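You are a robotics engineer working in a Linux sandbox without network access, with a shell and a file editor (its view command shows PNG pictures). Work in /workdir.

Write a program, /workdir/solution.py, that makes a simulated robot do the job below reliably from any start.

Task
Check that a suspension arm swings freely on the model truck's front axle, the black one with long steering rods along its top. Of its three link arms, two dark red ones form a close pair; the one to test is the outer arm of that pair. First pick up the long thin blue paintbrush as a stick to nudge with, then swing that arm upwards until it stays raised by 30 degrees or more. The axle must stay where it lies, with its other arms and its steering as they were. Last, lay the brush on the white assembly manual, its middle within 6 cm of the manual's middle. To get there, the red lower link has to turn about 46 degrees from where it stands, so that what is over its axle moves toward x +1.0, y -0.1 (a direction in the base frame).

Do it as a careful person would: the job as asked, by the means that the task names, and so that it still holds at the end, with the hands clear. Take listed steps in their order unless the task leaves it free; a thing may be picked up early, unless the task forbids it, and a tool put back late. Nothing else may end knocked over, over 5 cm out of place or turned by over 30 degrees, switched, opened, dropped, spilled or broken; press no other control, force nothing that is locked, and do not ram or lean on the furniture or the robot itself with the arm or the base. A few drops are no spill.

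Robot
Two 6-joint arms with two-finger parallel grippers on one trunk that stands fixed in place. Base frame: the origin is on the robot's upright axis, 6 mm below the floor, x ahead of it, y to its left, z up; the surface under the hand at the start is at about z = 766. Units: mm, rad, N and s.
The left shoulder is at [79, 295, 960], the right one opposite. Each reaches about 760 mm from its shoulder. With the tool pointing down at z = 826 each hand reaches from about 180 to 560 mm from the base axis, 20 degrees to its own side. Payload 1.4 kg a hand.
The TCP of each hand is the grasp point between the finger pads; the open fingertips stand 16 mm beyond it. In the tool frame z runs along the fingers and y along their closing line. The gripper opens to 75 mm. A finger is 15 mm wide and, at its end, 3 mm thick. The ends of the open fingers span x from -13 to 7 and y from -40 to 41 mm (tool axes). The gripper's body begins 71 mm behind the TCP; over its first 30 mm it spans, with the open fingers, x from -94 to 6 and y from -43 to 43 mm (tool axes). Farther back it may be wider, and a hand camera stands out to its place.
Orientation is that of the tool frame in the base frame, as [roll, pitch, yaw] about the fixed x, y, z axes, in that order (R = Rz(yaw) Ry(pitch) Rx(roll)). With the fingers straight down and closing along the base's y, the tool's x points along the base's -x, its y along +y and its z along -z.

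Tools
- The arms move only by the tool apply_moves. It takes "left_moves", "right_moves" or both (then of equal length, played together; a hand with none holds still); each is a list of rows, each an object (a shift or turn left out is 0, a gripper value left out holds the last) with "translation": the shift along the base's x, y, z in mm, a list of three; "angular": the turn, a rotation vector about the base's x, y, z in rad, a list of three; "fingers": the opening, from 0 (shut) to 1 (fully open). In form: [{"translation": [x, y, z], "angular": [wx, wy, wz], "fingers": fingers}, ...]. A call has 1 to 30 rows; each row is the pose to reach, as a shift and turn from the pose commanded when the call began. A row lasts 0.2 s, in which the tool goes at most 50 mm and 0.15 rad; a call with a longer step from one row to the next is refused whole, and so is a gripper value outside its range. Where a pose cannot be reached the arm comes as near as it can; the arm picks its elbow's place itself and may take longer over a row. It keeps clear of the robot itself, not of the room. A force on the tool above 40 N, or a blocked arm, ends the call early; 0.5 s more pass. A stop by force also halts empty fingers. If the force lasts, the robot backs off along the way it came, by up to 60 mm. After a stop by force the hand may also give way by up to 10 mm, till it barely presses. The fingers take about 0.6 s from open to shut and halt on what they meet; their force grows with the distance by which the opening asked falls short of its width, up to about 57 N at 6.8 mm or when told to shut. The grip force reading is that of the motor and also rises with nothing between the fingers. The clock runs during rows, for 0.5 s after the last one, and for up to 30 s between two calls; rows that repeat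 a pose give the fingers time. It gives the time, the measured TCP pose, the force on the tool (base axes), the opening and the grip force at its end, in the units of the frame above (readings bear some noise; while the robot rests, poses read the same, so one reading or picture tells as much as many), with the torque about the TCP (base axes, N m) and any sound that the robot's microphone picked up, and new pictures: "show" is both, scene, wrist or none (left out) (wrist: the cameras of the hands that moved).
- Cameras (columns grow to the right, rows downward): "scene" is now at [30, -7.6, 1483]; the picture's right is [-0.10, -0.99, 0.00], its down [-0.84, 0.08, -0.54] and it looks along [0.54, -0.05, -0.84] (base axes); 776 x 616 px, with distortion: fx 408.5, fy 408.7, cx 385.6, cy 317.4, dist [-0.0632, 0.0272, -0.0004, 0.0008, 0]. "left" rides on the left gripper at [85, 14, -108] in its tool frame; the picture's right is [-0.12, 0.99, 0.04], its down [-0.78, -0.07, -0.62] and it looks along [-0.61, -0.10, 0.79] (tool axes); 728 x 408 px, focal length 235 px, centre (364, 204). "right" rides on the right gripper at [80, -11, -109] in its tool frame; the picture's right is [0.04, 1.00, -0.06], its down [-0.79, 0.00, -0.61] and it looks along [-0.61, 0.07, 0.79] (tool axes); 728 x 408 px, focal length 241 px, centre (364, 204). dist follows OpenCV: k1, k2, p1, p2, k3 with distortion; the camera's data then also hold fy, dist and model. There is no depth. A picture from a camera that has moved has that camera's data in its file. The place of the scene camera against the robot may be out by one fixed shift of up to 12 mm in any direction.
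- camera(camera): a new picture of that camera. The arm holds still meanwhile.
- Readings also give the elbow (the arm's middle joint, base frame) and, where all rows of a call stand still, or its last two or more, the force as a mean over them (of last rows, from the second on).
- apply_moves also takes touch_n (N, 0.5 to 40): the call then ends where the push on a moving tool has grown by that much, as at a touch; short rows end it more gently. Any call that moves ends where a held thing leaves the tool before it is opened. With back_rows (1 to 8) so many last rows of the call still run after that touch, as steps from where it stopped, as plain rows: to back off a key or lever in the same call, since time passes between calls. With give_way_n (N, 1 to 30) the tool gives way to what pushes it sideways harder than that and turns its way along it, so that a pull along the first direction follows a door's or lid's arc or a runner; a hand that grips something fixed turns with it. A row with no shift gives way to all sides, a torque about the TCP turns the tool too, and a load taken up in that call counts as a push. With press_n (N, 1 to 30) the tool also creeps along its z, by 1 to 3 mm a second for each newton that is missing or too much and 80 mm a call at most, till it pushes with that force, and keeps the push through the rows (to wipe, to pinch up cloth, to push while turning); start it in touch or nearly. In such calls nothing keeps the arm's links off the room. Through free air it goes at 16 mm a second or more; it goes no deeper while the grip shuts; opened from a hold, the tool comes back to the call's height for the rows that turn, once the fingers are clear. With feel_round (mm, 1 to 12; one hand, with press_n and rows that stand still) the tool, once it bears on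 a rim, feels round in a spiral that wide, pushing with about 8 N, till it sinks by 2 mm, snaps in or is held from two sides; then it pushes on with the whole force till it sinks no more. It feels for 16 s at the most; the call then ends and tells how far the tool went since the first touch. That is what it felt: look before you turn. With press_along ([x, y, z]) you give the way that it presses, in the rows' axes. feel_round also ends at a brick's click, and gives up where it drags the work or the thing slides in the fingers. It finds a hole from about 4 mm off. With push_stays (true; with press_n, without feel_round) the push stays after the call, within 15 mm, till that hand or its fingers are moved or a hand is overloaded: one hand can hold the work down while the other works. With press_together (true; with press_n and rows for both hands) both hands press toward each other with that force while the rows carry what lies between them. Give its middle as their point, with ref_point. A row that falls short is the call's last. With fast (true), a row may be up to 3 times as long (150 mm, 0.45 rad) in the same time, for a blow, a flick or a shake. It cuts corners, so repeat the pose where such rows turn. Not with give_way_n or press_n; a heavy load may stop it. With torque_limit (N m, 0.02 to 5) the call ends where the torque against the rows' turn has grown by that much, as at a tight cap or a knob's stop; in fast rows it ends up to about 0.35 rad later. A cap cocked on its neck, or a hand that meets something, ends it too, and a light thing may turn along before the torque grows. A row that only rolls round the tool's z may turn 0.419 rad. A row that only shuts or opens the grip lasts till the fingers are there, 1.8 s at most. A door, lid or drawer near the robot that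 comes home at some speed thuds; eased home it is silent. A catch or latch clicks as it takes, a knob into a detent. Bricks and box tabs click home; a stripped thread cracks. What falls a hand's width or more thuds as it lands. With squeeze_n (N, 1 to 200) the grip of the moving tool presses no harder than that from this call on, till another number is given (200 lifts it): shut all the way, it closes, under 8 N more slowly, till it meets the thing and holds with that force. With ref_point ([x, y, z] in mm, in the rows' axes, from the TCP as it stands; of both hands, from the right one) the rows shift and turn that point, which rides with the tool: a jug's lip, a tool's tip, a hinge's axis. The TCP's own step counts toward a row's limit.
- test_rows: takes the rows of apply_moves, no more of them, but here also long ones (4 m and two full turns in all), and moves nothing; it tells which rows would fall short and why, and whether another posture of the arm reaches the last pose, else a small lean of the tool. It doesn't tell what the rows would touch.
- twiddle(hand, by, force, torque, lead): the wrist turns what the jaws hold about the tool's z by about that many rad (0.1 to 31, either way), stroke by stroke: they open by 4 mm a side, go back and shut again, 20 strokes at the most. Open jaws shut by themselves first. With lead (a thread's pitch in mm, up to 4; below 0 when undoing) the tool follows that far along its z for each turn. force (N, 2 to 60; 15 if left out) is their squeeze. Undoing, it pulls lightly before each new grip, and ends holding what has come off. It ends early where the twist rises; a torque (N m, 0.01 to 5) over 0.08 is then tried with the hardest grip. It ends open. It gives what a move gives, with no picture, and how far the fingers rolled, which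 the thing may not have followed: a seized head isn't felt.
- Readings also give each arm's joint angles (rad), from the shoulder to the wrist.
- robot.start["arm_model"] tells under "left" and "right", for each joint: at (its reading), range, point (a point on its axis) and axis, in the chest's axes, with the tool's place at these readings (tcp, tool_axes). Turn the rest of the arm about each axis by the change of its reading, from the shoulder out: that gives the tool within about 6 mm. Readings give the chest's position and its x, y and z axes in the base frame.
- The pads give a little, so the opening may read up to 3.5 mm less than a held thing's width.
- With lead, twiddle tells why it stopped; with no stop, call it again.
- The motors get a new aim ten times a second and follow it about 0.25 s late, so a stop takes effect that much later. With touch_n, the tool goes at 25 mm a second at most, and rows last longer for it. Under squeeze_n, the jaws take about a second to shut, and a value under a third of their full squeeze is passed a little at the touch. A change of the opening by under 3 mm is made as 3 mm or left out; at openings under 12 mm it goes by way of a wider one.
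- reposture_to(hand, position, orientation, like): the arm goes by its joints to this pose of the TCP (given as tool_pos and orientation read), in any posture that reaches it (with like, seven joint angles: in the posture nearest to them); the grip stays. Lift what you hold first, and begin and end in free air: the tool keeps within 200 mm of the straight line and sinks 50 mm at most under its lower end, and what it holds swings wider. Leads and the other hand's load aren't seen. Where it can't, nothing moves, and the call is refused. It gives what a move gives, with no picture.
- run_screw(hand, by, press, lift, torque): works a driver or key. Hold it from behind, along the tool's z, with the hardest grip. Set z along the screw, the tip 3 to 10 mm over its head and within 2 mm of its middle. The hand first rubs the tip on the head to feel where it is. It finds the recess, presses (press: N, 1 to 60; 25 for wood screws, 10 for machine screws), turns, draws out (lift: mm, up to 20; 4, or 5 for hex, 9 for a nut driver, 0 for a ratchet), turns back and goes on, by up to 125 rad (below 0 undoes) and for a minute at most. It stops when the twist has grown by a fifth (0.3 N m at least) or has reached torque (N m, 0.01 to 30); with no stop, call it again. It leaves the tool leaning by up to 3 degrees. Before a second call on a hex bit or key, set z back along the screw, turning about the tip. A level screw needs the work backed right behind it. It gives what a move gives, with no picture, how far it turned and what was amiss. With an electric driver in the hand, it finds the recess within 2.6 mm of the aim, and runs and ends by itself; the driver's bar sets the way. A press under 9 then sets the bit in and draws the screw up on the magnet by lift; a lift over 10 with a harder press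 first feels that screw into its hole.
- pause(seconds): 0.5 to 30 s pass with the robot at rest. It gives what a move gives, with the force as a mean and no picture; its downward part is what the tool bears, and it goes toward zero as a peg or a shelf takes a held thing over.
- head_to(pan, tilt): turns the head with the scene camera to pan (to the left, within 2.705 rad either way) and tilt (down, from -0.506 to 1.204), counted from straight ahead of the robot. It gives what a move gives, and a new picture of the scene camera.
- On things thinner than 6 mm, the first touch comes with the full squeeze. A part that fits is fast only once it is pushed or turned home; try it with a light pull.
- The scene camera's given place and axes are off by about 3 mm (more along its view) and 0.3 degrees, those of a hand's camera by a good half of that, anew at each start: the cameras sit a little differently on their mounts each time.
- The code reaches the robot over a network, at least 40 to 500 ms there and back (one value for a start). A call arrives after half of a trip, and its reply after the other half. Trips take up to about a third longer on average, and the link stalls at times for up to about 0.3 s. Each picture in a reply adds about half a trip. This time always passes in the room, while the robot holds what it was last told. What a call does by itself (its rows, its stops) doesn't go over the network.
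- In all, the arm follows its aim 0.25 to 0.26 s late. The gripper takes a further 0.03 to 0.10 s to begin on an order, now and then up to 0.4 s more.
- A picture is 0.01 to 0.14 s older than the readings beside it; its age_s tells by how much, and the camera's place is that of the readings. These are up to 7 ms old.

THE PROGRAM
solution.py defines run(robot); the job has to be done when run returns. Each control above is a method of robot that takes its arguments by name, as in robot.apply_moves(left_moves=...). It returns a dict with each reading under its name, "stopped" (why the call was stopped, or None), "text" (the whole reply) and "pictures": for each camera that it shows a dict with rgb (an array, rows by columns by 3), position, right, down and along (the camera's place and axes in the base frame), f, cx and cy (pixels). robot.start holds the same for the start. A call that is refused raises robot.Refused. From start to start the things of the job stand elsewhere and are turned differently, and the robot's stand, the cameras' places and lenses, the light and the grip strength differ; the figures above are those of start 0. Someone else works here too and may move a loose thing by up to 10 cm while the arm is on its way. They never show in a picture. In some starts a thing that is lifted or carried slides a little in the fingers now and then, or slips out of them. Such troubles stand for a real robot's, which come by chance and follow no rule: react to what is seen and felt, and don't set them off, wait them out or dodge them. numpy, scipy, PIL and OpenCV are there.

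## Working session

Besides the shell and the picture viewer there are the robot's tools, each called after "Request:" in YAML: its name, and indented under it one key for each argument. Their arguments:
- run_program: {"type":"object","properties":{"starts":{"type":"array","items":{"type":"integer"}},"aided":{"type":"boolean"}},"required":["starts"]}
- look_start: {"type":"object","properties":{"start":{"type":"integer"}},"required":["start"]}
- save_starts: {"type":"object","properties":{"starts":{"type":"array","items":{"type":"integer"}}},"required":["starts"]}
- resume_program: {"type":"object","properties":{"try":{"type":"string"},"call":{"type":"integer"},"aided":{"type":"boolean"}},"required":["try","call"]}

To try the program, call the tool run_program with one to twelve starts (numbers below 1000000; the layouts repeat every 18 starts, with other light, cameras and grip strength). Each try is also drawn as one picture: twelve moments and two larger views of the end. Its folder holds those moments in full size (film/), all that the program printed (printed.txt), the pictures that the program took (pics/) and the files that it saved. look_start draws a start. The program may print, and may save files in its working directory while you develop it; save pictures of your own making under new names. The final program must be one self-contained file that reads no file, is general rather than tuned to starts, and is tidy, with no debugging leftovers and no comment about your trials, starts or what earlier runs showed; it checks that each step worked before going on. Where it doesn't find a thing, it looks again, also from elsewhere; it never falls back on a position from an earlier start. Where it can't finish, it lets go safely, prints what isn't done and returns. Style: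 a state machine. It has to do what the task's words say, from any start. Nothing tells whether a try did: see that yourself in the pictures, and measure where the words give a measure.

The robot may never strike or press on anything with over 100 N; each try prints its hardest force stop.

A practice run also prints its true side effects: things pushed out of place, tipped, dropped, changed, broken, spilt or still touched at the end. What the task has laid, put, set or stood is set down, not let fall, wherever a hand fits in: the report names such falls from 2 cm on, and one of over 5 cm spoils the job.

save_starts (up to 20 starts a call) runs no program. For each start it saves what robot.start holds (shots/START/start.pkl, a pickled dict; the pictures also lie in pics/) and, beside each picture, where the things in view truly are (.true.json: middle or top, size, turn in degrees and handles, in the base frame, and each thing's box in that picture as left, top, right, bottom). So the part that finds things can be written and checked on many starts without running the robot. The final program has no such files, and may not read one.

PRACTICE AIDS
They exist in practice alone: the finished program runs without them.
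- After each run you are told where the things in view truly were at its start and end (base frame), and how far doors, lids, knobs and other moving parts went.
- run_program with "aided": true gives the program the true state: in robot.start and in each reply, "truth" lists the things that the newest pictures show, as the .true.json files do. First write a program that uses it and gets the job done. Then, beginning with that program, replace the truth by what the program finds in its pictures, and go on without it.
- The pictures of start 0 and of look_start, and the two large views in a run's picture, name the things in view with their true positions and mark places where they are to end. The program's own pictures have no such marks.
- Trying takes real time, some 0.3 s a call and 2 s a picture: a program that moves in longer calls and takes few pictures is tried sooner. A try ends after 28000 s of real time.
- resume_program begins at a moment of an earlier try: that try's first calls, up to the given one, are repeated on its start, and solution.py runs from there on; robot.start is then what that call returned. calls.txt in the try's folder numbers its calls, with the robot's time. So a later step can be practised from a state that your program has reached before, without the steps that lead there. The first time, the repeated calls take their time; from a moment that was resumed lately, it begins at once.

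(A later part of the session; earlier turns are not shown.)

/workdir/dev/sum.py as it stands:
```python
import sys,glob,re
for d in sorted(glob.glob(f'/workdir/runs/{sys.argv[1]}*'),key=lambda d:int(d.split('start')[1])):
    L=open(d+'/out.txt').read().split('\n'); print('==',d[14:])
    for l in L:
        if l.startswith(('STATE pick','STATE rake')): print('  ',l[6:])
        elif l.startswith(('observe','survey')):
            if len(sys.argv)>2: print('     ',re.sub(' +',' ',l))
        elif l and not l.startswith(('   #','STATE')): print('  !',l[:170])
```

Request:
run_program:
  starts: [3,7,0,14]
  aided: true

```text
start 3: the program ran to its end; ended at 405 s after 188 calls; force stops 0; side effects: none; picture: runs/032_start3/film.png
truly, at the start (base frame, mm): grease brush middle [226.0, 38.0, 767.0], turned 84.0 degrees; red lower link middle [461.0, 348.0, 770.0], turned to -0.8 degrees (shut 0.0, open 53.0); assembly manual middle [537.0, -153.0, 765.0], turned -172.0 degrees; red upper link middle [465.0, 323.0, 779.0], turned to -0.6 degrees (shut 0.0, open 55.0); front lower link middle [467.0, 287.0, 777.0], turned to -0.6 degrees (shut 0.0, open 45.0); right steering knuckle middle [529.0, 393.0, 783.0], turned to 0.0 degrees (shut 0.0, open 32.0); right front stub shaft middle [527.0, 409.0, 779.0], turned to 0.0 degrees (shut 0.0, open 360.0); tie rod middle [537.0, 306.0, 806.0], turned to -0.0 degrees (shut 0.0, open 33.0); drag link middle [533.0, 287.0, 811.0], turned to 0.4 degrees (shut 0.0, open -70.0); front axle middle [525.0, 307.0, 780.0], turned 91.0 degrees; servo plug middle [451.0, 201.0, 766.0], turned -3.0 degrees; tool case middle [554.0, 502.0, 772.0], turned -79.0 degrees; tool case lid middle [553.0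, 499.0, 767.0], turned to 0.2 degrees (shut 0.0, open 100.0); left steering knuckle middle [531.0, 221.0, 783.0], turned to 0.0 degrees (shut 0.0, open 32.0); bit handle middle [552.0, 539.0, 780.0], turned 101.0 degrees; hex bit middle [592.0, 453.0, 776.0], turned 101.0 degrees
truly, at the end (base frame, mm): grease brush middle [284.0, 10.0, 766.0], turned 130.0 degrees; red lower link middle [461.0, 348.0, 770.0], turned to -0.8 degrees (shut 0.0, open 53.0); assembly manual middle [537.0, -153.0, 765.0], turned -172.0 degrees; link bracket middle [447.0, 56.0, 767.0], turned -49.0 degrees; loop strap middle [525.0, 64.0, 808.0], turned to -0.0 degrees (shut 0.0, open 75.0); loop strap length middle [521.0, 76.0, 815.0], turned to -0.0 degrees (shut 0.0, open 75.0); loop strap length middle [518.0, 85.0, 819.0], turned to -0.0 degrees (shut 0.0, open 75.0); loop strap length middle [514.0, 92.0, 818.0], turned to -0.0 degrees (shut 0.0, open 75.0); loop strap length middle [511.0, 97.0, 813.0], turned to -0.0 degrees (shut 0.0, open 75.0); loop strap length middle [508.0, 99.0, 804.0], turned to -0.1 degrees (shut 0.0, open 75.0); loop strap length middle [507.0, 100.0, 794.0], turned to -0.1 degrees (shut 0.0, open 75.0); servo lead middle [455.0, 144.0, 766.0]; loop strap length middle [507.0, 99.0, 782.0], turned to -0.0 degrees (shut 0.0, open 75.0); manual page middle [537.0, -153.0, 768.0], its own corners [[624.0, 0.0, 768.0], [411.0, -31.0, 768.0], [451.0, -306.0, 768.0], [664.0, -275.0, 768.0]], 100% lying open; hook strap length middle [548.0, 82.0, 794.0], turned to -0.0 degrees (shut 0.0, open 75.0); hook strap length middle [546.0, 84.0, 782.0], turned to -0.0 degrees (shut 0.0, open 75.0)
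truly, parts that move: red lower link turns from 0 (shut) to 53 (open) degrees: -0.8 at the start, -0.8 to -0.8 on the way, -0.8 at the end; red upper link turns from 0 (shut) to 55 (open) degrees: -0.6 at the start, -0.6 to -0.6 on the way, -0.6 at the end; front lower link turns from 0 (shut) to 45 (open) degrees: -0.6 at the start, -0.6 to -0.6 on the way, -0.6 at the end; right steering knuckle turns from 0 (shut) to 32 (open) degrees: 0 at the start, 0 to 0 on the way, 0 at the end; right front stub shaft turns from 0 (shut) to 360 (open) degrees: 0 at the start, 0 to 0 on the way, 0 at the end; tie rod turns from 0 (shut) to 33 (open) degrees: -0 at the start, -0 to -0 on the way, -0 at the end; drag link turns from 0 (shut) to -70 (open) degrees: 0.4 at the start, 0.4 to 0.4 on the way, 0.4 at the end; tool case lid turns from 0 (shut) to 100 (open) degrees: 0.2 at the start, 0.2 to 0.2 on the way, 0.2 at the end

start 7: the program ran to its end; ended at 471 s after 246 calls; force stops 1, the hardest at 40 N; side effects: none; picture: runs/032_start7/film.png
truly, at the start (base frame, mm): grease brush middle [183.0, 44.0, 757.0], turned 113.0 degrees; red lower link middle [493.0, 282.0, 760.0], turned to -0.8 degrees (shut 0.0, open 53.0); assembly manual middle [537.0, -230.0, 755.0], turned 86.0 degrees; link bracket middle [502.0, -51.0, 757.0], turned -29.0 degrees; loop strap middle [526.0, 31.0, 798.0], turned to -0.0 degrees (shut 0.0, open 75.0); loop strap length middle [532.0, 41.0, 805.0], turned to -0.0 degrees (shut 0.0, open 75.0); loop strap length middle [537.0, 50.0, 809.0], turned to -0.0 degrees (shut 0.0, open 75.0); hook strap middle [563.0, 8.0, 830.0], turned to -0.0 degrees (shut 0.0, open 75.0); hook strap length middle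 [560.0, 13.0, 815.0], turned to -0.0 degrees (shut 0.0, open 75.0); hook strap length middle [556.0, 20.0, 798.0], turned to -0.0 degrees (shut 0.0, open 75.0); hook strap length middle [554.0, 24.0, 784.0], turned to -0.0 degrees (shut 0.0, open 75.0); red upper link middle [495.0, 257.0, 769.0], turned to -0.6 degrees (shut 0.0, open 55.0); hook strap length middle [554.0, 27.0, 772.0], turned to -0.0 degrees (shut 0.0, open 75.0); front lower link middle [493.0, 220.0, 767.0], turned to -0.7 degrees (shut 0.0, open 45.0); hex bit middle [472.0, 383.0, 765.0], turned 23.0 degrees; drag link middle [559.0, 214.0, 801.0], turned to 0.4 degrees (shut 0.0, open -70.0)
truly, at the end (base frame, mm): grease brush middle [285.0, 17.0, 756.0], turned -82.0 degrees; red lower link middle [493.0, 282.0, 760.0], turned to -0.8 degrees (shut 0.0, open 53.0); assembly manual middle [537.0, -230.0, 755.0], turned 86.0 degrees; link bracket middle [502.0, -51.0, 757.0], turned -29.0 degrees; loop strap middle [526.0, 31.0, 798.0], turned to -0.0 degrees (shut 0.0, open 75.0); loop strap length middle [532.0, 41.0, 805.0], turned to -0.0 degrees (shut 0.0, open 75.0); loop strap length middle [537.0, 50.0, 809.0], turned to -0.0 degrees (shut 0.0, open 75.0); loop strap length middle [540.0, 57.0, 808.0], turned to -0.0 degrees (shut 0.0, open 75.0); loop strap length middle [542.0, 63.0, 803.0], turned to -0.0 degrees (shut 0.0, open 75.0); loop strap length middle [542.0, 66.0, 794.0], turned to -0.1 degrees (shut 0.0, open 75.0); loop strap length middle [541.0, 67.0, 784.0], turned to -0.1 degrees (shut 0.0, open 75.0); hook strap length middle [556.0, 20.0, 798.0], turned to -0.0 degrees (shut 0.0, open 75.0); hook strap length middle [554.0, 24.0, 784.0], turned to -0.0 degrees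 (shut 0.0, open 75.0); hook strap length middle [560.0, 13.0, 815.0], turned to -0.0 degrees (shut 0.0, open 75.0); hook strap length middle [554.0, 27.0, 772.0], turned to -0.0 degrees (shut 0.0, open 75.0); hook strap middle [563.0, 8.0, 830.0], turned to -0.0 degrees (shut 0.0, open 75.0)
truly, parts that move: red lower link turns from 0 (shut) to 53 (open) degrees: -0.8 at the start, -0.8 to -0.8 on the way, -0.8 at the end; loop strap turns from 0 (shut) to 75 (open) degrees: -0 at the start, -0 to -0 on the way, -0 at the end; loop strap length turns from 0 (shut) to 75 (open) degrees: -0 at the start, -0 to -0 on the way, -0 at the end; loop strap length turns from 0 (shut) to 75 (open) degrees: -0 at the start, -0 to -0 on the way, -0 at the end; hook strap turns from 0 (shut) to 75 (open) degrees: -0 at the start, -0 to -0 on the way, -0 at the end; hook strap length turns from 0 (shut) to 75 (open) degrees: -0 at the start, -0 to -0 on the way, -0 at the end; hook strap length turns from 0 (shut) to 75 (open) degrees: -0 at the start, -0 to -0 on the way, -0 at the end; hook strap length turns from 0 (shut) to 75 (open) degrees: -0 at the start, -0 to -0 on the way, -0 at the end

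start 0: the program ran to its end; ended at 404 s after 185 calls; force stops 0; side effects: none; picture: runs/032_start0/film.png
truly, at the start (base frame, mm): grease brush middle [238.0, -121.0, 771.0], turned -77.0 degrees; red lower link middle [503.0, 267.0, 774.0], turned to -0.8 degrees (shut 0.0, open 53.0); assembly manual middle [487.0, -194.0, 769.0], turned -97.0 degrees; link bracket middle [495.0, -39.0, 771.0], turned 5.0 degrees; manual page middle [487.0, -194.0, 772.0], its own corners [[362.0, -71.0, 773.0], [336.0, -284.0, 772.0], [612.0, -317.0, 772.0], [638.0, -104.0, 773.0]], 100% lying open; loop strap length middle [557.0, 3.0, 823.0], turned to -0.0 degrees (shut 0.0, open 75.0); loop strap length middle [555.0, 8.0, 818.0], turned to -0.0 degrees (shut 0.0, open 75.0); red upper link middle [505.0, 241.0, 784.0], turned to -0.6 degrees (shut 0.0, open 55.0); front lower link middle [503.0, 205.0, 781.0], turned to -0.6 degrees (shut 0.0, open 45.0); loop strap length middle [553.0, 11.0, 809.0], turned to -0.1 degrees (shut 0.0, open 75.0); loop strap length middle [552.0, 12.0, 798.0], turned to -0.1 degrees (shut 0.0, open 75.0); loop strap length middle [551.0, 11.0, 786.0], turned to -0.0 degrees (shut 0.0, open 75.0); servo lead middle [520.0, 65.0, 771.0]; hook strap middle [605.0, -23.0, 845.0], turned to -0.0 degrees (shut 0.0, open 75.0); hook strap length middle [599.0, -21.0, 829.0], turned to -0.0 degrees (shut 0.0, open 75.0); drag link middle [569.0, 197.0, 815.0], turned to 0.4 degrees (shut 0.0, open -70.0)
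truly, at the end (base frame, mm): grease brush middle [290.0, 30.0, 770.0], turned 81.0 degrees; assembly manual middle [487.0, -194.0, 769.0], turned -97.0 degrees; link bracket middle [495.0, -39.0, 771.0], turned 5.0 degrees; radio switch middle [390.0, -689.0, 952.0], turned to -24.0 degrees (shut -24.0, open 24.0); loop strap length middle [555.0, 8.0, 818.0], turned to -0.0 degrees (shut 0.0, open 75.0); loop strap length middle [557.0, 3.0, 823.0], turned to -0.0 degrees (shut 0.0, open 75.0); loop strap length middle [560.0, -15.0, 819.0], turned to -0.0 degrees (shut 0.0, open 75.0); loop strap middle [561.0, -27.0, 812.0], turned to -0.0 degrees (shut 0.0, open 75.0); battery tray middle [565.0, 21.0, 789.0], turned -125.0 degrees; left steering knuckle middle [559.0, 132.0, 787.0], turned to 0.0 degrees (shut 0.0, open 32.0); radio transmitter middle [409.0, -701.0, 874.0], turned -66.0 degrees; receiver box middle [464.0, -559.0, 792.0], turned -69.0 degrees; steering wheel middle [381.0, -744.0, 913.0], turned to -0.0 degrees (shut 0.0, open 35.0); hook strap length middle [587.0, -16.0, 799.0], turned to -0.0 degrees (shut 0.0, open 75.0); hook strap length middle [586.0, -14.0, 786.0], turned to -0.0 degrees (shut 0.0, open 75.0); hook strap length middle [592.0, -18.0, 812.0], turned to -0.0 degrees (shut 0.0, open 75.0)
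truly, parts that move: red lower link turns from 0 (shut) to 53 (open) degrees: -0.8 at the start, -0.8 to -0.8 on the way, -0.8 at the end; loop strap length turns from 0 (shut) to 75 (open) degrees: -0 at the start, -0 to -0 on the way, -0 at the end; loop strap length turns from 0 (shut) to 75 (open) degrees: -0 at the start, -0 to -0 on the way, -0 at the end; red upper link turns from 0 (shut) to 55 (open) degrees: -0.6 at the start, -0.6 to -0.6 on the way, -0.6 at the end; front lower link turns from 0 (shut) to 45 (open) degrees: -0.6 at the start, -0.6 to -0.6 on the way, -0.6 at the end; loop strap length turns from 0 (shut) to 75 (open) degrees: -0.1 at the start, -0.1 to -0.1 on the way, -0.1 at the end; loop strap length turns from 0 (shut) to 75 (open) degrees: -0.1 at the start, -0.1 to -0.1 on the way, -0.1 at the end; loop strap length turns from 0 (shut) to 75 (open) degrees: -0 at the start, -0 to -0 on the way, -0 at the end

start 14: the program ran to its end; ended at 425 s after 209 calls; force stops 0; side effects: none; picture: runs/032_start14/film.png
truly, at the start (base frame, mm): grease brush middle [238.0, -77.0, 762.0], turned -99.0 degrees; red lower link middle [498.0, 266.0, 765.0], turned to -0.8 degrees (shut 0.0, open 53.0); assembly manual middle [473.0, -259.0, 760.0], turned -89.0 degrees; loop strap length middle [556.0, 2.0, 814.0], turned to -0.0 degrees (shut 0.0, open 75.0); loop strap length middle [554.0, 8.0, 809.0], turned to -0.0 degrees (shut 0.0, open 75.0); loop strap length middle [552.0, 11.0, 800.0], turned to -0.1 degrees (shut 0.0, open 75.0); link bracket middle [527.0, 6.0, 762.0], turned -40.0 degrees; loop strap length middle [550.0, 11.0, 790.0], turned to -0.1 degrees (shut 0.0, open 75.0); loop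 strap length middle [550.0, 11.0, 777.0], turned to -0.0 degrees (shut 0.0, open 75.0); servo lead middle [511.0, 66.0, 762.0]; manual page middle [473.0, -259.0, 763.0], its own corners [[332.0, -155.0, 764.0], [337.0, -370.0, 763.0], [615.0, -363.0, 763.0], [610.0, -149.0, 764.0]], 100% lying open; hook strap length middle [598.0, -20.0, 820.0], turned to -0.0 degrees (shut 0.0, open 75.0); hook strap middle [604.0, -23.0, 836.0], turned to -0.0 degrees (shut 0.0, open 75.0); hook strap length middle [591.0, -18.0, 803.0], turned to -0.0 degrees (shut 0.0, open 75.0); red upper link middle [500.0, 240.0, 775.0], turned to -0.6 degrees (shut 0.0, open 55.0); battery tray middle [563.0, 21.0, 780.0], turned -124.0 degrees
truly, at the end (base frame, mm): grease brush middle [292.0, 37.0, 762.0], turned -80.0 degrees; assembly manual middle [473.0, -259.0, 760.0], turned -89.0 degrees; loop strap length middle [552.0, 11.0, 800.0], turned to -0.1 degrees (shut 0.0, open 75.0); steering wheel middle [410.0, -690.0, 904.0], turned to -0.0 degrees (shut 0.0, open 35.0); loop strap length middle [554.0, 8.0, 809.0], turned to -0.0 degrees (shut 0.0, open 75.0); receiver box middle [410.0, -582.0, 783.0], turned -83.0 degrees; left steering knuckle middle [556.0, 132.0, 778.0], turned to 0.0 degrees (shut 0.0, open 32.0); battery tray middle [563.0, 21.0, 780.0], turned -124.0 degrees; drag link middle [565.0, 197.0, 807.0], turned to 0.4 degrees (shut 0.0, open -70.0); hook strap length middle [585.0, -13.0, 777.0], turned to -0.0 degrees (shut 0.0, open 75.0); hook strap length middle [591.0, -18.0, 803.0], turned to -0.0 degrees (shut 0.0, open 75.0); front axle middle [558.0, 218.0, 775.0], turned 85.0 degrees; tie rod middle [570.0, 216.0, 801.0], turned to -0.0 degrees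 (shut 0.0, open 33.0); hook strap length middle [598.0, -20.0, 820.0], turned to -0.0 degrees (shut 0.0, open 75.0); throttle trigger middle [422.0, -732.0, 860.0], turned to -0.0 degrees (shut 0.0, open 22.0); hook strap middle [604.0, -23.0, 836.0], turned to -0.0 degrees (shut 0.0, open 75.0)
truly, parts that move: red lower link turns from 0 (shut) to 53 (open) degrees: -0.8 at the start, -0.8 to -0.8 on the way, -0.8 at the end; loop strap length turns from 0 (shut) to 75 (open) degrees: -0 at the start, -0 to -0 on the way, -0 at the end; loop strap length turns from 0 (shut) to 75 (open) degrees: -0 at the start, -0 to -0 on the way, -0 at the end; loop strap length turns from 0 (shut) to 75 (open) degrees: -0.1 at the start, -0.1 to -0.1 on the way, -0.1 at the end; loop strap length turns from 0 (shut) to 75 (open) degrees: -0.1 at the start, -0.1 to -0.1 on the way, -0.1 at the end; loop strap length turns from 0 (shut) to 75 (open) degrees: -0 at the start, -0 to -0 on the way, -0 at the end; hook strap length turns from 0 (shut) to 75 (open) degrees: -0 at the start, -0 to -0 on the way, -0 at the end; hook strap turns from 0 (shut) to 75 (open) degrees: -0 at the start, -0 to -0 on the way, -0 at the end
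```

```bash
cd /workdir && python dev/sum.py 032; grep -h TEXT runs/032*/out.txt | cut -c1-220
```

```text
== 032_start0
   pick_up left d118 True lean 0 0 op36  brush [ 238.6 -126.3  768.7] -77
   pick_up right d118 True lean 0 0 op36  brush [ 230.7 -144.9  768.7] -77
  ! CASE 192 [211.  43. 770.] 89.0
   pick_up left d118 False lean 0 -10 op36  brush [210.9  49.3 768.7] 90
  ! GOT IT
   pick_up left d118 False lean 0 0 op36  brush [291.4  34.9 770.5] 78
  ! CASE 178 [213.  81. 770.] 98.99999999999999
   pick_up left d118 False lean 0 -10 op36  brush [210.2  87.3 768.7] 98
  ! GOT IT
   pick_up left d118 False lean 0 0 op36  brush [289.8  34.1 770.7] 79
  ! CASE 168 [219.  94. 770.] 86.99999999999997
   pick_up left d118 False lean 0 -10 op36  brush [217.4 101.  768.7] 85
  ! GOT IT
   pick_up left d118 False lean 0 0 op36  brush [290.6  32.9 769.9] 78
  ! CASE 161 [193.  57. 770.] 94.99999999999999
   rake_out left d118 False lean 0 -28 op0 stick brush [190.9  62.7 768.7] 94
  ! raked to [259.  55. 770.] 98.00000000000001
   pick_up left d118 False lean 0 0 op36  brush [256.7  61.  768.8] 96
  ! GOT IT
== 032_start3
   pick_up right d118 True lean 0 0 op36  brush [223.4  48.7 768.7] 83
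  ! CASE 192 [ 217. -109.  767.] 89.99999999999999
   pick_up left d118 False lean 0 -10 op36  brush [213.3 -99.5 768.7] 90
  ! GOT IT
   pick_up left d118 False lean 0 0 op36  brush [279.5  15.  769.2] 82
  ! CASE 178 [199. 103. 766.] 103.0
   pick_up left d80 False lean 0 -10 op36  brush [196.8 113.4 768.7] 104
  ! FAIL pick_up the left arm was stopped: stopped in row 6 (left hand): the held thing left the tool; the commanded pose is now the measured one
   pick_up left d100 False lean 0 0 op36  brush [209.4 105.3 768. ] 106
  ! GOT IT
   pick_up left d118 False lean 0 0 op36  brush [279.   20.2 767.9] 82
  ! CASE 168 [183.  59. 765.] 104.0
   rake_out left d45 False lean 0 -18 op0 stick brush [181.1  68.1 768.7] 102
  ! raked to [216.  66. 765.] 134.0
   pick_up left d118 False lean 15 0 op36  brush [212.1  75.5 768.8] 133
  ! GOT IT
   pick_up left d118 False lean 0 0 op36  brush [280.   16.4 768.2] 82
  ! CASE 161 [173. -99. 766.] 112.0
   pick_up right d45 False lean 15 -10 op36  brush [171.1 -89.8 768.7] 112
  ! GOT IT
== 032_start7
   pick_up left d45 False lean 0 -10 op36  brush [186.3  50.6 768.7] 112
  ! setup the left arm was stopped: stopped in row 7 (left hand): the force on the tool passed its limit at 40 N (the readings are from after the stop); the commanded pose is
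   pick_up left d118 False lean 0 0 op36  brush [292.6 613.5 763.8] -155
   pick_up left d118 False lean 15 0 op36  brush [234.3 459.3 758.8] -151
  ! CASE 192 [224. 147. 756.] -91.00000000000001
   pick_up left d83 True lean 20 0.0 op36 stick brush [225.5 148.5 768.7] -89
  ! GOT IT
   pick_up left d118 True lean 0 0 op36  brush [297.   39.5 759.4] -77
  ! CASE 178 [209. -10. 756.] -80.00000000000001
   pick_up left d118 True lean 0 -10 op36  brush [213.7  -7.5 768.7] -80
  ! GOT IT
   pick_up left d118 True lean 0 0 op36  brush [294.6  36.  764. ] -77
  ! CASE 168 [194. -91. 756.] -83.00000000000001
   pick_up left d140 True lean 0 -10 op36  brush [199.1 -88.4 768.7] -84
   rake_out left d118 True lean -15 -28 op0 stick brush [ 188.  -114.7  768.7] -88
  ! raked to [262. -96. 756.] -86.0
   pick_up right d118 False lean 0 0 op36  brush [266.5 -93.5 764.9] -86
  ! GOT IT
   pick_up left d118 True lean 0 0 op36  brush [292.1  17.  758.8] -81
  ! CASE 161 [182. -37. 755.] -91.00000000000001
   rake_out right d80 False lean 0 28 op0 stick brush [181.9 -42.  768.7] -96
  ! raked to [240. -44. 756.] -104.0
   pick_up left d83 True lean 20 0.0 op36 stick brush [242.2 -40.2 765.3] -103
   pick_up right d118 False lean 0 0 op36  brush [226.3 -67.  768.7] -106
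  ! GOT IT
== 032_start14
   pick_up left d118 True lean 0 0 op36  brush [241.5 -82.3 768.7] -99
   pick_up right d118 False lean 0 0 op36  brush [ 220.8 -110.8  768.7] -101
  ! CASE 192 [214. -31. 762.] -90.00000000000001
   pick_up left d81 True lean 20 0.0 op36 stick brush [219.3 -36.5 768.7] -91
   pick_up right d118 False lean 0 10 op36  brush [200.9 -56.7 768.7] -92
  ! GOT IT
   pick_up left d118 True lean 0 0 op36  brush [296.3   1.6 766.2] -77
  ! CASE 178 [212.  -3. 761.] -70.0
   pick_up left d118 True lean 0 0 op36  brush [218.6  -9.4 768.7] -71
   pick_up left d140 True lean 0 -10 op36  brush [203.6 -31.4 768.7] -72
  ! GOT IT
   pick_up left d118 True lean 0 0 op36  brush [296.4  39.3 766.6] -79
  ! CASE 168 [196. -56. 762.] -88.00000000000001
   pick_up left d118 True lean 0 -10 op36  brush [200.8 -61.3 768.7] -89
   rake_out left d118 True lean -15 -28 op0 stick brush [183.4 -83.3 768.7] -91
  ! raked to [258. -58. 762.] -86.0
   pick_up left d81 True lean 14 0.0 op36 stick brush [263.1 -64.2 766.9] -86
  ! FAIL pick_up the left arm was stopped: stopped in row 5 (left hand): the held thing left the tool; the commanded pose is now the measured one
   pick_up left d81 True lean 14 0.0 op36 stick brush [265.6 -58.1 764.7] -87
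  ! GOT IT
   pick_up left d118 True lean 0 0 op36  brush [301.4  26.  764.4] -79
  ! CASE 161 [228. 158. 762.] -87.00000000000001
   pick_up left d81 True lean 20 0.0 op36 stick brush [232.7 151.3 768.7] -87
  ! GOT IT
```

```bash
cd /workdir && ls runs | tail -20 && cat runs/032_start7/out.txt | head -80 && cat runs/032_start7/calls.txt | head -60
```

```text
024_start1010
024_start1011
024_start1012
024_start1013
024_start1014
024_start1015
024_start1016
024_start1017
025_start1011
025_start1016
026_start1011
027_start1011
028_start1011
029_start9
030_start1011
031_start1011
032_start0
032_start14
032_start3
032_start7
STATE look_round
   #1 l t 3.0 at [270.1 468.6 979.5] err [ 0.1 -1.4 -0.5] [-0.1  0.4  0. ] F [1.2, 0.8, 2.3] w 75.0 0.1 B [183.0, 44.0, 757.0] yaw 113.0 z [752.0, 761.0] L -0.8 [544.0, 275.0, 759.0] 0.09
   #2 r t 7.2 at [ 268.8 -471.2  978.6] err [-1.2 -1.2 -1.4] [-0.1  0.   0.1] F [3.4, -1.9, 1.4] w 75.0 0.1 B [183.0, 44.0, 757.0] yaw 113.0 z [752.0, 761.0] L -0.8 [544.0, 275.0, 759.0] 0.09
   #3 pic scene
STATE pick_up left d45 False lean 0 -10 op36  brush [186.3  50.6 768.7] 112
   #5 l t 15.3 at [204.5  -4.  849.2] err [-5.2 -0.9 -0.6] [-0.1  0.   0.2] F [-1.1, -0.8, 1.6] w 36.1 0.1 B [183.0, 44.0, 757.0] yaw 113.0 z [752.0, 761.0] L -0.8 [544.0, 275.0, 759.0] 0.09
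   #6 pic left
   #7 l t 16.9 at [203.5 -26.  806.9] err [ 1.7  1.  -0.9] [0.1 0.2 0.1] F [-1.0, 4.6, 1.7] w 36.1 0.1 B [263.0, 33.0, 757.0] yaw 103.0 z [751.0, 762.0] L -0.8 [544.0, 275.0, 759.0] 0.09
   #8 pic left
   #9 l t 18.9 at [273.5 -45.5 848.9] err [ 1.1  0.8 -0.9] [-0.  -0.2  0.4] F [-3.8, 5.8, 0.4] w 36.1 0.1 B [276.0, 30.0, 757.0] yaw 99.0 z [750.0, 763.0] L -0.8 [544.0, 275.0, 759.0] 0.09
   #10 pic left
   #11 l t 20.4 at [285.9 -45.7 807.7] err [ 2.2 -0.7 -0.1] [-0.1  0.2  0.1] F [-1.4, 2.4, 1.0] w 36.1 0.0 B [276.0, 30.0, 757.0] yaw 99.0 z [750.0, 763.0] L -0.8 [544.0, 275.0, 759.0] 0.09
   #12 pic left
   #13 l t 22.6 at [282.8 -43.1 773.7] err [-1.9  1.9  5.9] [ 0.4  0.3 -0.2] F [-3.0, 4.5, 3.9] w 35.8 0.0 B [276.0, 30.0, 757.0] yaw 99.0 z [750.0, 763.0] L -0.8 [544.0, 275.0, 759.0] 0.09
   #14 l t 23.8 at [283.1 -44.1 773.1] err [-1.6  0.9 11.3] [ 0.3  0.3 -0.3] F [0.8, -1.4, 6.4] w 35.8 0.2 B [276.0, 30.0, 757.0] yaw 99.0 z [750.0, 763.0] L -0.8 [544.0, 275.0, 759.0] 0.09
   #15 pic left
   #16 l t 25.0 at [282.9 -44.1 773.4] err [-0.2  0.   8.3] [0. 0. 0.] F [2.8, -3.5, 5.2] w 35.8 0.0 B [276.0, 30.0, 757.0] yaw 99.0 z [750.0, 763.0] L -0.8 [544.0, 275.0, 759.0] 0.09
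   #18 l t 28.3 at [285.9 -43.5 812.5] err [1.9 0.3 0.6] [-0.  -0.1 -0. ] F [-0.1, -0.7, -1.3] w 4.5 57.9 B [281.0, 30.0, 795.0] yaw 99.0 z [789.0, 801.0] L -0.8 [544.0, 275.0, 759.0] 0.09
STATE put_down
   #20 l t 36.1 at [221.9 198.5 811. ] err [-3.1  1.5  0.9] [ 0.3  0.5 -0.3] F [2.7, -1.4, -0.3] w 4.5 58.0 B [223.0, 149.0, 786.0] yaw -92.0 z [766.0, 806.0] L -0.8 [544.0, 275.0, 759.0] 0.09
   #21 l t 38.0 at [221.2 195.4 774.8] err [-3.8 -1.6 12.7] [-0.4  1.  -0.4] F [0.0, 0.0, 2.0] w 4.2 58.0 B [224.0, 146.0, 757.0] yaw -91.0 z [750.0, 763.0] L -0.8 [544.0, 275.0, 759.0] 0.09
setup the left arm was stopped: stopped in row 7 (left hand): the force on the tool passed its limit at 40 N (the readings are from after the stop); the commanded pose is now the measured one
STATE recover
   #22 l t 39.5 at [223.5 194.7 809.4] err [ 2.3 -0.7  0.3] [-0.2 -0.7  0. ] F [-0.6, 1.1, -2.2] w 4.2 58.0 B [226.0, 146.0, 791.0] yaw -91.0 z [784.0, 798.0] L -0.8 [544.0, 275.0, 759.0] 0.09
STATE look_round
   #23 l t 43.9 at [270.1 473.6 979.9] err [ 0.1  3.6 -0.1] [ 0.   0.1 -0.1] F [-1.7, -2.7, -1.8] w 4.2 58.2 B [222.0, 435.0, 970.0] yaw -152.0 z [955.0, 986.0] L -0.8 [544.0, 275.0, 759.0] 0.09
   #24 pic scene
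STATE pick_up left d118 False lean 0 0 op36  brush [292.6 613.5 763.8] -155
   #26 l t 49.5 at [278.5 606.8 842.8] err [-0.9 -0.6  2.7] [ 0.1 -0.3 -0. ] F [-0.1, 0.7, 2.6] w 36.1 0.0 B [236.0, 435.0, 807.0] yaw -147.0 z [747.0, 868.0] L -0.8 [544.0, 275.0, 759.0] 0.09
   #27 pic left
   #28 l t 52.0 at [260.3 464.1 839.5] err [ 0.7 -0.  -0.6] [ 0.  -0.3 -0.3] F [3.3, 3.0, -0.5] w 36.1 0.0 B [237.0, 435.0, 807.0] yaw -146.0 z [747.0, 867.0] L -0.8 [544.0, 275.0, 759.0] 0.09
   #29 pic left
STATE pick_up left d118 False lean 15 0 op36  brush [234.3 459.3 758.8] -151
   #31 l t 56.2 at [224.6 452.8 842.7] err [ 0.3 -1.  -0.2] [-0.2  0.1  0.3] F [-0.3, -0.2, 2.4] w 36.1 0.1 B [239.0, 435.0, 806.0] yaw -145.0 z [746.0, 865.0] L -0.8 [544.0, 275.0, 759.0] 0.09
   #32 pic left
   #33 l t 57.8 at [230.  434.7 799.1] err [-2.2 -3.  -1.8] [-0.3  0.7  0.3] F [-0.4, 0.0, 1.8] w 36.1 0.0 B [240.0, 435.0, 805.0] yaw -145.0 z [746.0, 864.0] L -0.8 [544.0, 275.0, 759.0] 0.09
   #34 pic left
   #35 l t 59.0 at [231.5 443.3 800.9] err [ 0.8 -1.6 -0. ] [ 0.   0.2 -0.1] F [-2.6, -1.5, 0.8] w 36.1 0.0 B [240.0, 434.0, 805.0] yaw -144.0 z [746.0, 864.0] L -0.8 [544.0, 275.0, 759.0] 0.09
   #36 pic left
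   #37 l t 61.1 at [233.  441.6 765.5] err [2.6 1.9 4.6] [ 0.1 -0.2 -0.5] F [0.5, 0.8, 6.0] w 36.1 0.1 B [243.0, 433.0, 756.0] yaw -140.0 z [749.0, 763.0] L -0.8 [544.0, 275.0, 759.0] 0.09
   #38 l t 62.3 at [232.9 441.8 765.1] err [ 2.5  2.1 10.2] [ 0.1 -0.2 -0.5] F [-0.3, 1.0, 7.4] w 36.1 0.0 B [243.0, 433.0, 756.0] yaw -140.0 z [749.0, 763.0] L -0.8 [544.0, 275.0, 759.0] 0.09
   #39 pic left
   #40 l t 63.6 at [232.9 440.7 794.2] err [ 0.  -1.1  1.1] [ 0.1 -0.2  0.1] F [-0.5, 0.3, -2.3] w 36.1 0.1 B [243.0, 433.0, 756.0] yaw -140.0 z [749.0, 763.0] L -0.8 [544.0, 275.0, 759.0] 0.09
   #41 l t 64.6 at [226.  436.5 802.1] err [4.1 1.1 1.2] [ 0.5 -0.6 -0.2] F [4.0, 3.7, -3.2] w 36.1 0.2 B [243.0, 433.0, 756.0] yaw -140.0 z [749.0, 763.0] L -0.8 [544.0, 275.0, 759.0] 0.09
   #42 pic left
   #43 l t 66.8 at [225.6 436.8 765.3] err [0.8 0.4 4.4] [ 0.1 -0.2  0. ] F [0.2, -0.2, 5.3] w 36.1 0.1 B [243.0, 433.0, 756.0] yaw -140.0 z [749.0, 763.0] L -0.8 [544.0, 275.0, 759.0] 0.09
   #44 l t 68.0 at [225.4 437.2 764.4] err [0.6 0.8 9.5] [ 0.1 -0.2  0.1] F [0.3, -0.4, 8.9] w 36.1 0.0 B [243.0, 433.0, 756.0] yaw -140.0 z [749.0, 763.0] L -0.8 [544.0, 275.0, 759.0] 0.09
   #45 pic left
   #46 l t 69.2 at [225.2 437.3 764.6] err [-0.2  0.1  8.2] [0.  0.  0.1] F [0.4, -1.1, 7.0] w 36.1 0.0 B [243.0, 433.0, 756.0] yaw -140.0 z [749.0, 763.0] L -0.8 [544.0, 275.0, 759.0] 0.09
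   #48 l t 73.1 at [272.1 435.6 802.6] err [-0.9 -1.3 -1.9] [-0.3  0.2 -0.3] F [-0.4, 0.6, -2.5] w 8.1 58.1 B [287.0, 434.0, 792.0] yaw -141.0 z [779.0, 804.0] L -0.8 [544.0, 275.0, 759.0] 0.09
STATE put_down
   #49 l t 77.5 at [224.1 127.4 800.6] err [ 0.1  0.4 -3.4] [ 0.7 -0.1 -0.1] F [2.7, 0.4, -1.2] w 8.1 57.7 B [228.0, 149.0, 784.0] yaw -92.0 z [773.0, 795.0] L -0.8 [544.0, 275.0, 759.0] 0.09
   #50 l t 79.7 at [222.8 125.2 771.6] err [-1.2 -1.8 15.6] [-2.3  2.1  0.9] F [-1.9, 8.9, 21.9] w 8.1 58.6 B [226.0, 146.0, 757.0] yaw -91.0 z [749.0, 765.0] L -0.8 [544.0, 275.0, 759.0] 0.09
   #51 l t 80.9 at [222.6 127.  774.3] err [-0.2  1.8  1.7] [-0.   0.2  0.1] F [0.8, -1.4, -2.4] w 8.1 58.3 B [225.0, 147.0, 757.0] yaw -91.0 z [749.0, 765.0] L -0.8 [544.0, 275.0, 759.0] 0.09
   #53 l t 84.1 at [217.5 127.2 836.9] err [0.6 0.6 0.6] [-0.2 -0.4 -0.2] F [0.4, 0.8, -2.8] w 24.1 0.1 B [224.0, 147.0, 756.0] yaw -91.0 z [749.0, 763.0] L -0.8 [544.0, 275.0, 759.0] 0.09
   #54 pic left
   #57 l t 95.0 at [251.9 148.7 805.1] err [-0.3  2.3  4.3] [0.2 0.2 0.1] F [0.5, 0.0, 1.5] w 0.0 43.6 B [224.0, 147.0, 756.0] yaw -91.0 z [749.0, 763.0] L -0.8 [544.0, 275.0, 759.0] 0.09
   #58 l t 97.4 at [252.5 146.6 763.2] err [ 0.3  0.2 14.4] [0.  0.1 0.1] F [0.5, -0.4, 13.5] w 0.0 43.9 B [224.0, 147.0, 756.0] yaw -91.0 z [749.0, 763.0] L -0.8 [544.0, 275.0, 759.0] 0.09
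   #59 l t 103.4 at [229.7 149.2 792.6] err [ 2.5  2.8 -0.6] [ 0.6 -0.3 -0.1] F [-0.5, -0.4, -2.8] w 0.0 44.2 B [224.0, 147.0, 756.0] yaw -91.0 z [749.0, 763.0] L -0.8 [544.0, 275.0, 759.0] 0.09
   #60 pic left
CASE 192 [224. 147. 756.] -91.00000000000001
STATE look_round
   #61 l t 109.1 at [269.3 472.  978.3] err [-0.7  2.  -1.7] [-0.4  0.6 -0.2] F [-3.3, -1.8, -1.6] w 0.0 43.8 B [224.0, 147.0, 756.0] yaw -91.0 z [749.0, 763.0] L -0.8 [544.0, 275.0, 759.0] 0.09
   #62 pic scene
STATE pick_up left d83 True lean 20 0.0 op36 stick brush [225.5 148.5 768.7] -89
   #64 l t 118.0 at [225.8 182.3 852.7] err [ 0.6 -0.6 -0.8] [-0.6 -0.   0. ] F [-0.6, -0.5, 1.1] w 36.1 0.1 B [224.0, 147.0, 756.0] yaw -91.0 z [749.0, 763.0] L -0.8 [544.0, 275.0, 759.0] 0.09
   #65 pic left
   #66 l t 119.6 at [220.3 164.5 812.7] err [1.1 0.3 1.2] [-0.1  0.   0.1] F [-0.2, 2.9, -0.3] w 36.1 0.1 B [224.0, 147.0, 756.0] yaw -91.0 z [749.0, 763.0] L -0.8 [544.0, 275.0, 759.0] 0.09
   #67 pic left
   #68 l t 121.8 at [218.1 159.3 770.8] err [ 0.5 -1.4 -0.7] [-0.2  0.4  0.2] F [-0.8, -0.4, 2.3] w 36.1 0.0 B [224.0, 147.0, 756.0] yaw -91.0 z [749.0, 763.0] L -0.8 [544.0, 275.0, 759.0] 0.09
   #69 l t 122.7 at [218.1 159.3 766.4] err [ 0.5 -1.4  0.9] [ 0.3  0.  -0.2] F [-1.2, 0.2, 4.6] w 35.8 0.1 B [224.0, 147.0, 756.0] yaw -91.0 z [749.0, 763.0] L -0.8 [544.0, 275.0, 759.0] 0.09
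   #70 l t 123.7 at [218.1 159.7 766. ] err [ 0.5 -1.   6.5] [ 0.5  0.1 -0. ] F [-0.9, -0.6, 7.6] w 35.8 0.1 B [224.0, 147.0, 756.0] yaw -91.0 z [749.0, 763.0] L -0.8 [544.0, 275.0, 759.0] 0.09
   #71 l t 124.9 at [218.6 159.2 765. ] err [ 1.  -1.5 11.5] [ 1.   0.  -0.2] F [-4.4, -0.7, 12.8] w 35.8 0.1 B [224.0, 147.0, 756.0] yaw -91.0 z [749.0, 763.0] L -0.8 [544.0, 275.0, 759.0] 0.09
   #72 pic left
   #73 l t 126.1 at [218.2 159.3 765.5] err [-0.4  0.1  8.5] [ 0.8  0.4 -0. ] F [-1.8, -0.6, 9.3] w 35.8 0.0 B [224.0, 147.0, 756.0] yaw -91.0 z [749.0, 763.0] L -0.8 [544.0, 275.0, 759.0] 0.09
   #75 l t 129.3 at [221.9 160.4 803.1] err [ 0.2  1.7 -2.1] [-0.1  0.3  0.2] F [-0.7, 0.7, -2.4] w 5.9 58.2 B [230.0, 148.0, 792.0] yaw -93.0 z [784.0, 801.0] L -0.8 [544.0, 275.0, 759.0] 0.09
GOT IT
STATE put_down
   #76 l t 131.7 at [276.  45. 801.] err [-3.   1.2 -3.9] [-0.   0.7 -0.2] F [-1.8, 5.4, 1.0] w 5.9 57.9 B [292.0, 33.0, 790.0] yaw -79.0 z [779.0, 801.0] L -0.8 [544.0, 275.0, 759.0] 0.09
   #77 l t 133.8 at [278.   46.7 766.6] err [-1.   2.9  9.7] [0.8 0.1 0.5] F [-2.8, 3.3, 6.0] w 5.9 57.9 B [293.0, 35.0, 756.0] yaw -79.0 z [748.0, 763.0] L -0.8 [544.0, 275.0, 759.0] 0.09
1 3.0 s apply_moves
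2 7.2 s apply_moves
3 8.4 s head_to
4 10.4 s apply_moves
5 15.3 s apply_moves
6 15.4 s camera
7 16.9 s apply_moves
8 17.0 s camera
9 18.9 s apply_moves
10 19.0 s camera
11 20.4 s apply_moves
12 20.5 s camera
13 22.6 s apply_moves
14 23.8 s apply_moves
15 23.9 s camera
16 25.0 s apply_moves
17 26.7 s apply_moves
18 28.3 s apply_moves
19 34.9 s apply_moves
20 36.1 s apply_moves
21 38.0 s apply_moves
22 39.5 s apply_moves
23 43.9 s apply_moves
24 44.9 s head_to
25 46.9 s apply_moves
26 49.5 s apply_moves
27 49.5 s camera
28 52.0 s apply_moves
29 52.1 s camera
30 53.6 s apply_moves
31 56.2 s apply_moves
32 56.3 s camera
33 57.8 s apply_moves
34 57.9 s camera
35 59.0 s apply_moves
36 59.0 s camera
37 61.1 s apply_moves
38 62.3 s apply_moves
39 62.4 s camera
40 63.6 s apply_moves
41 64.6 s apply_moves
42 64.7 s camera
43 66.8 s apply_moves
44 68.0 s apply_moves
45 68.1 s camera
46 69.2 s apply_moves
47 70.7 s apply_moves
48 73.1 s apply_moves
49 77.5 s apply_moves
50 79.7 s apply_moves
51 80.9 s apply_moves
52 82.5 s apply_moves
53 84.1 s apply_moves
54 84.2 s camera
55 85.8 s apply_moves
56 92.4 s apply_moves
57 95.0 s apply_moves
58 97.4 s apply_moves
59 103.4 s apply_moves
60 103.5 s camera
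```

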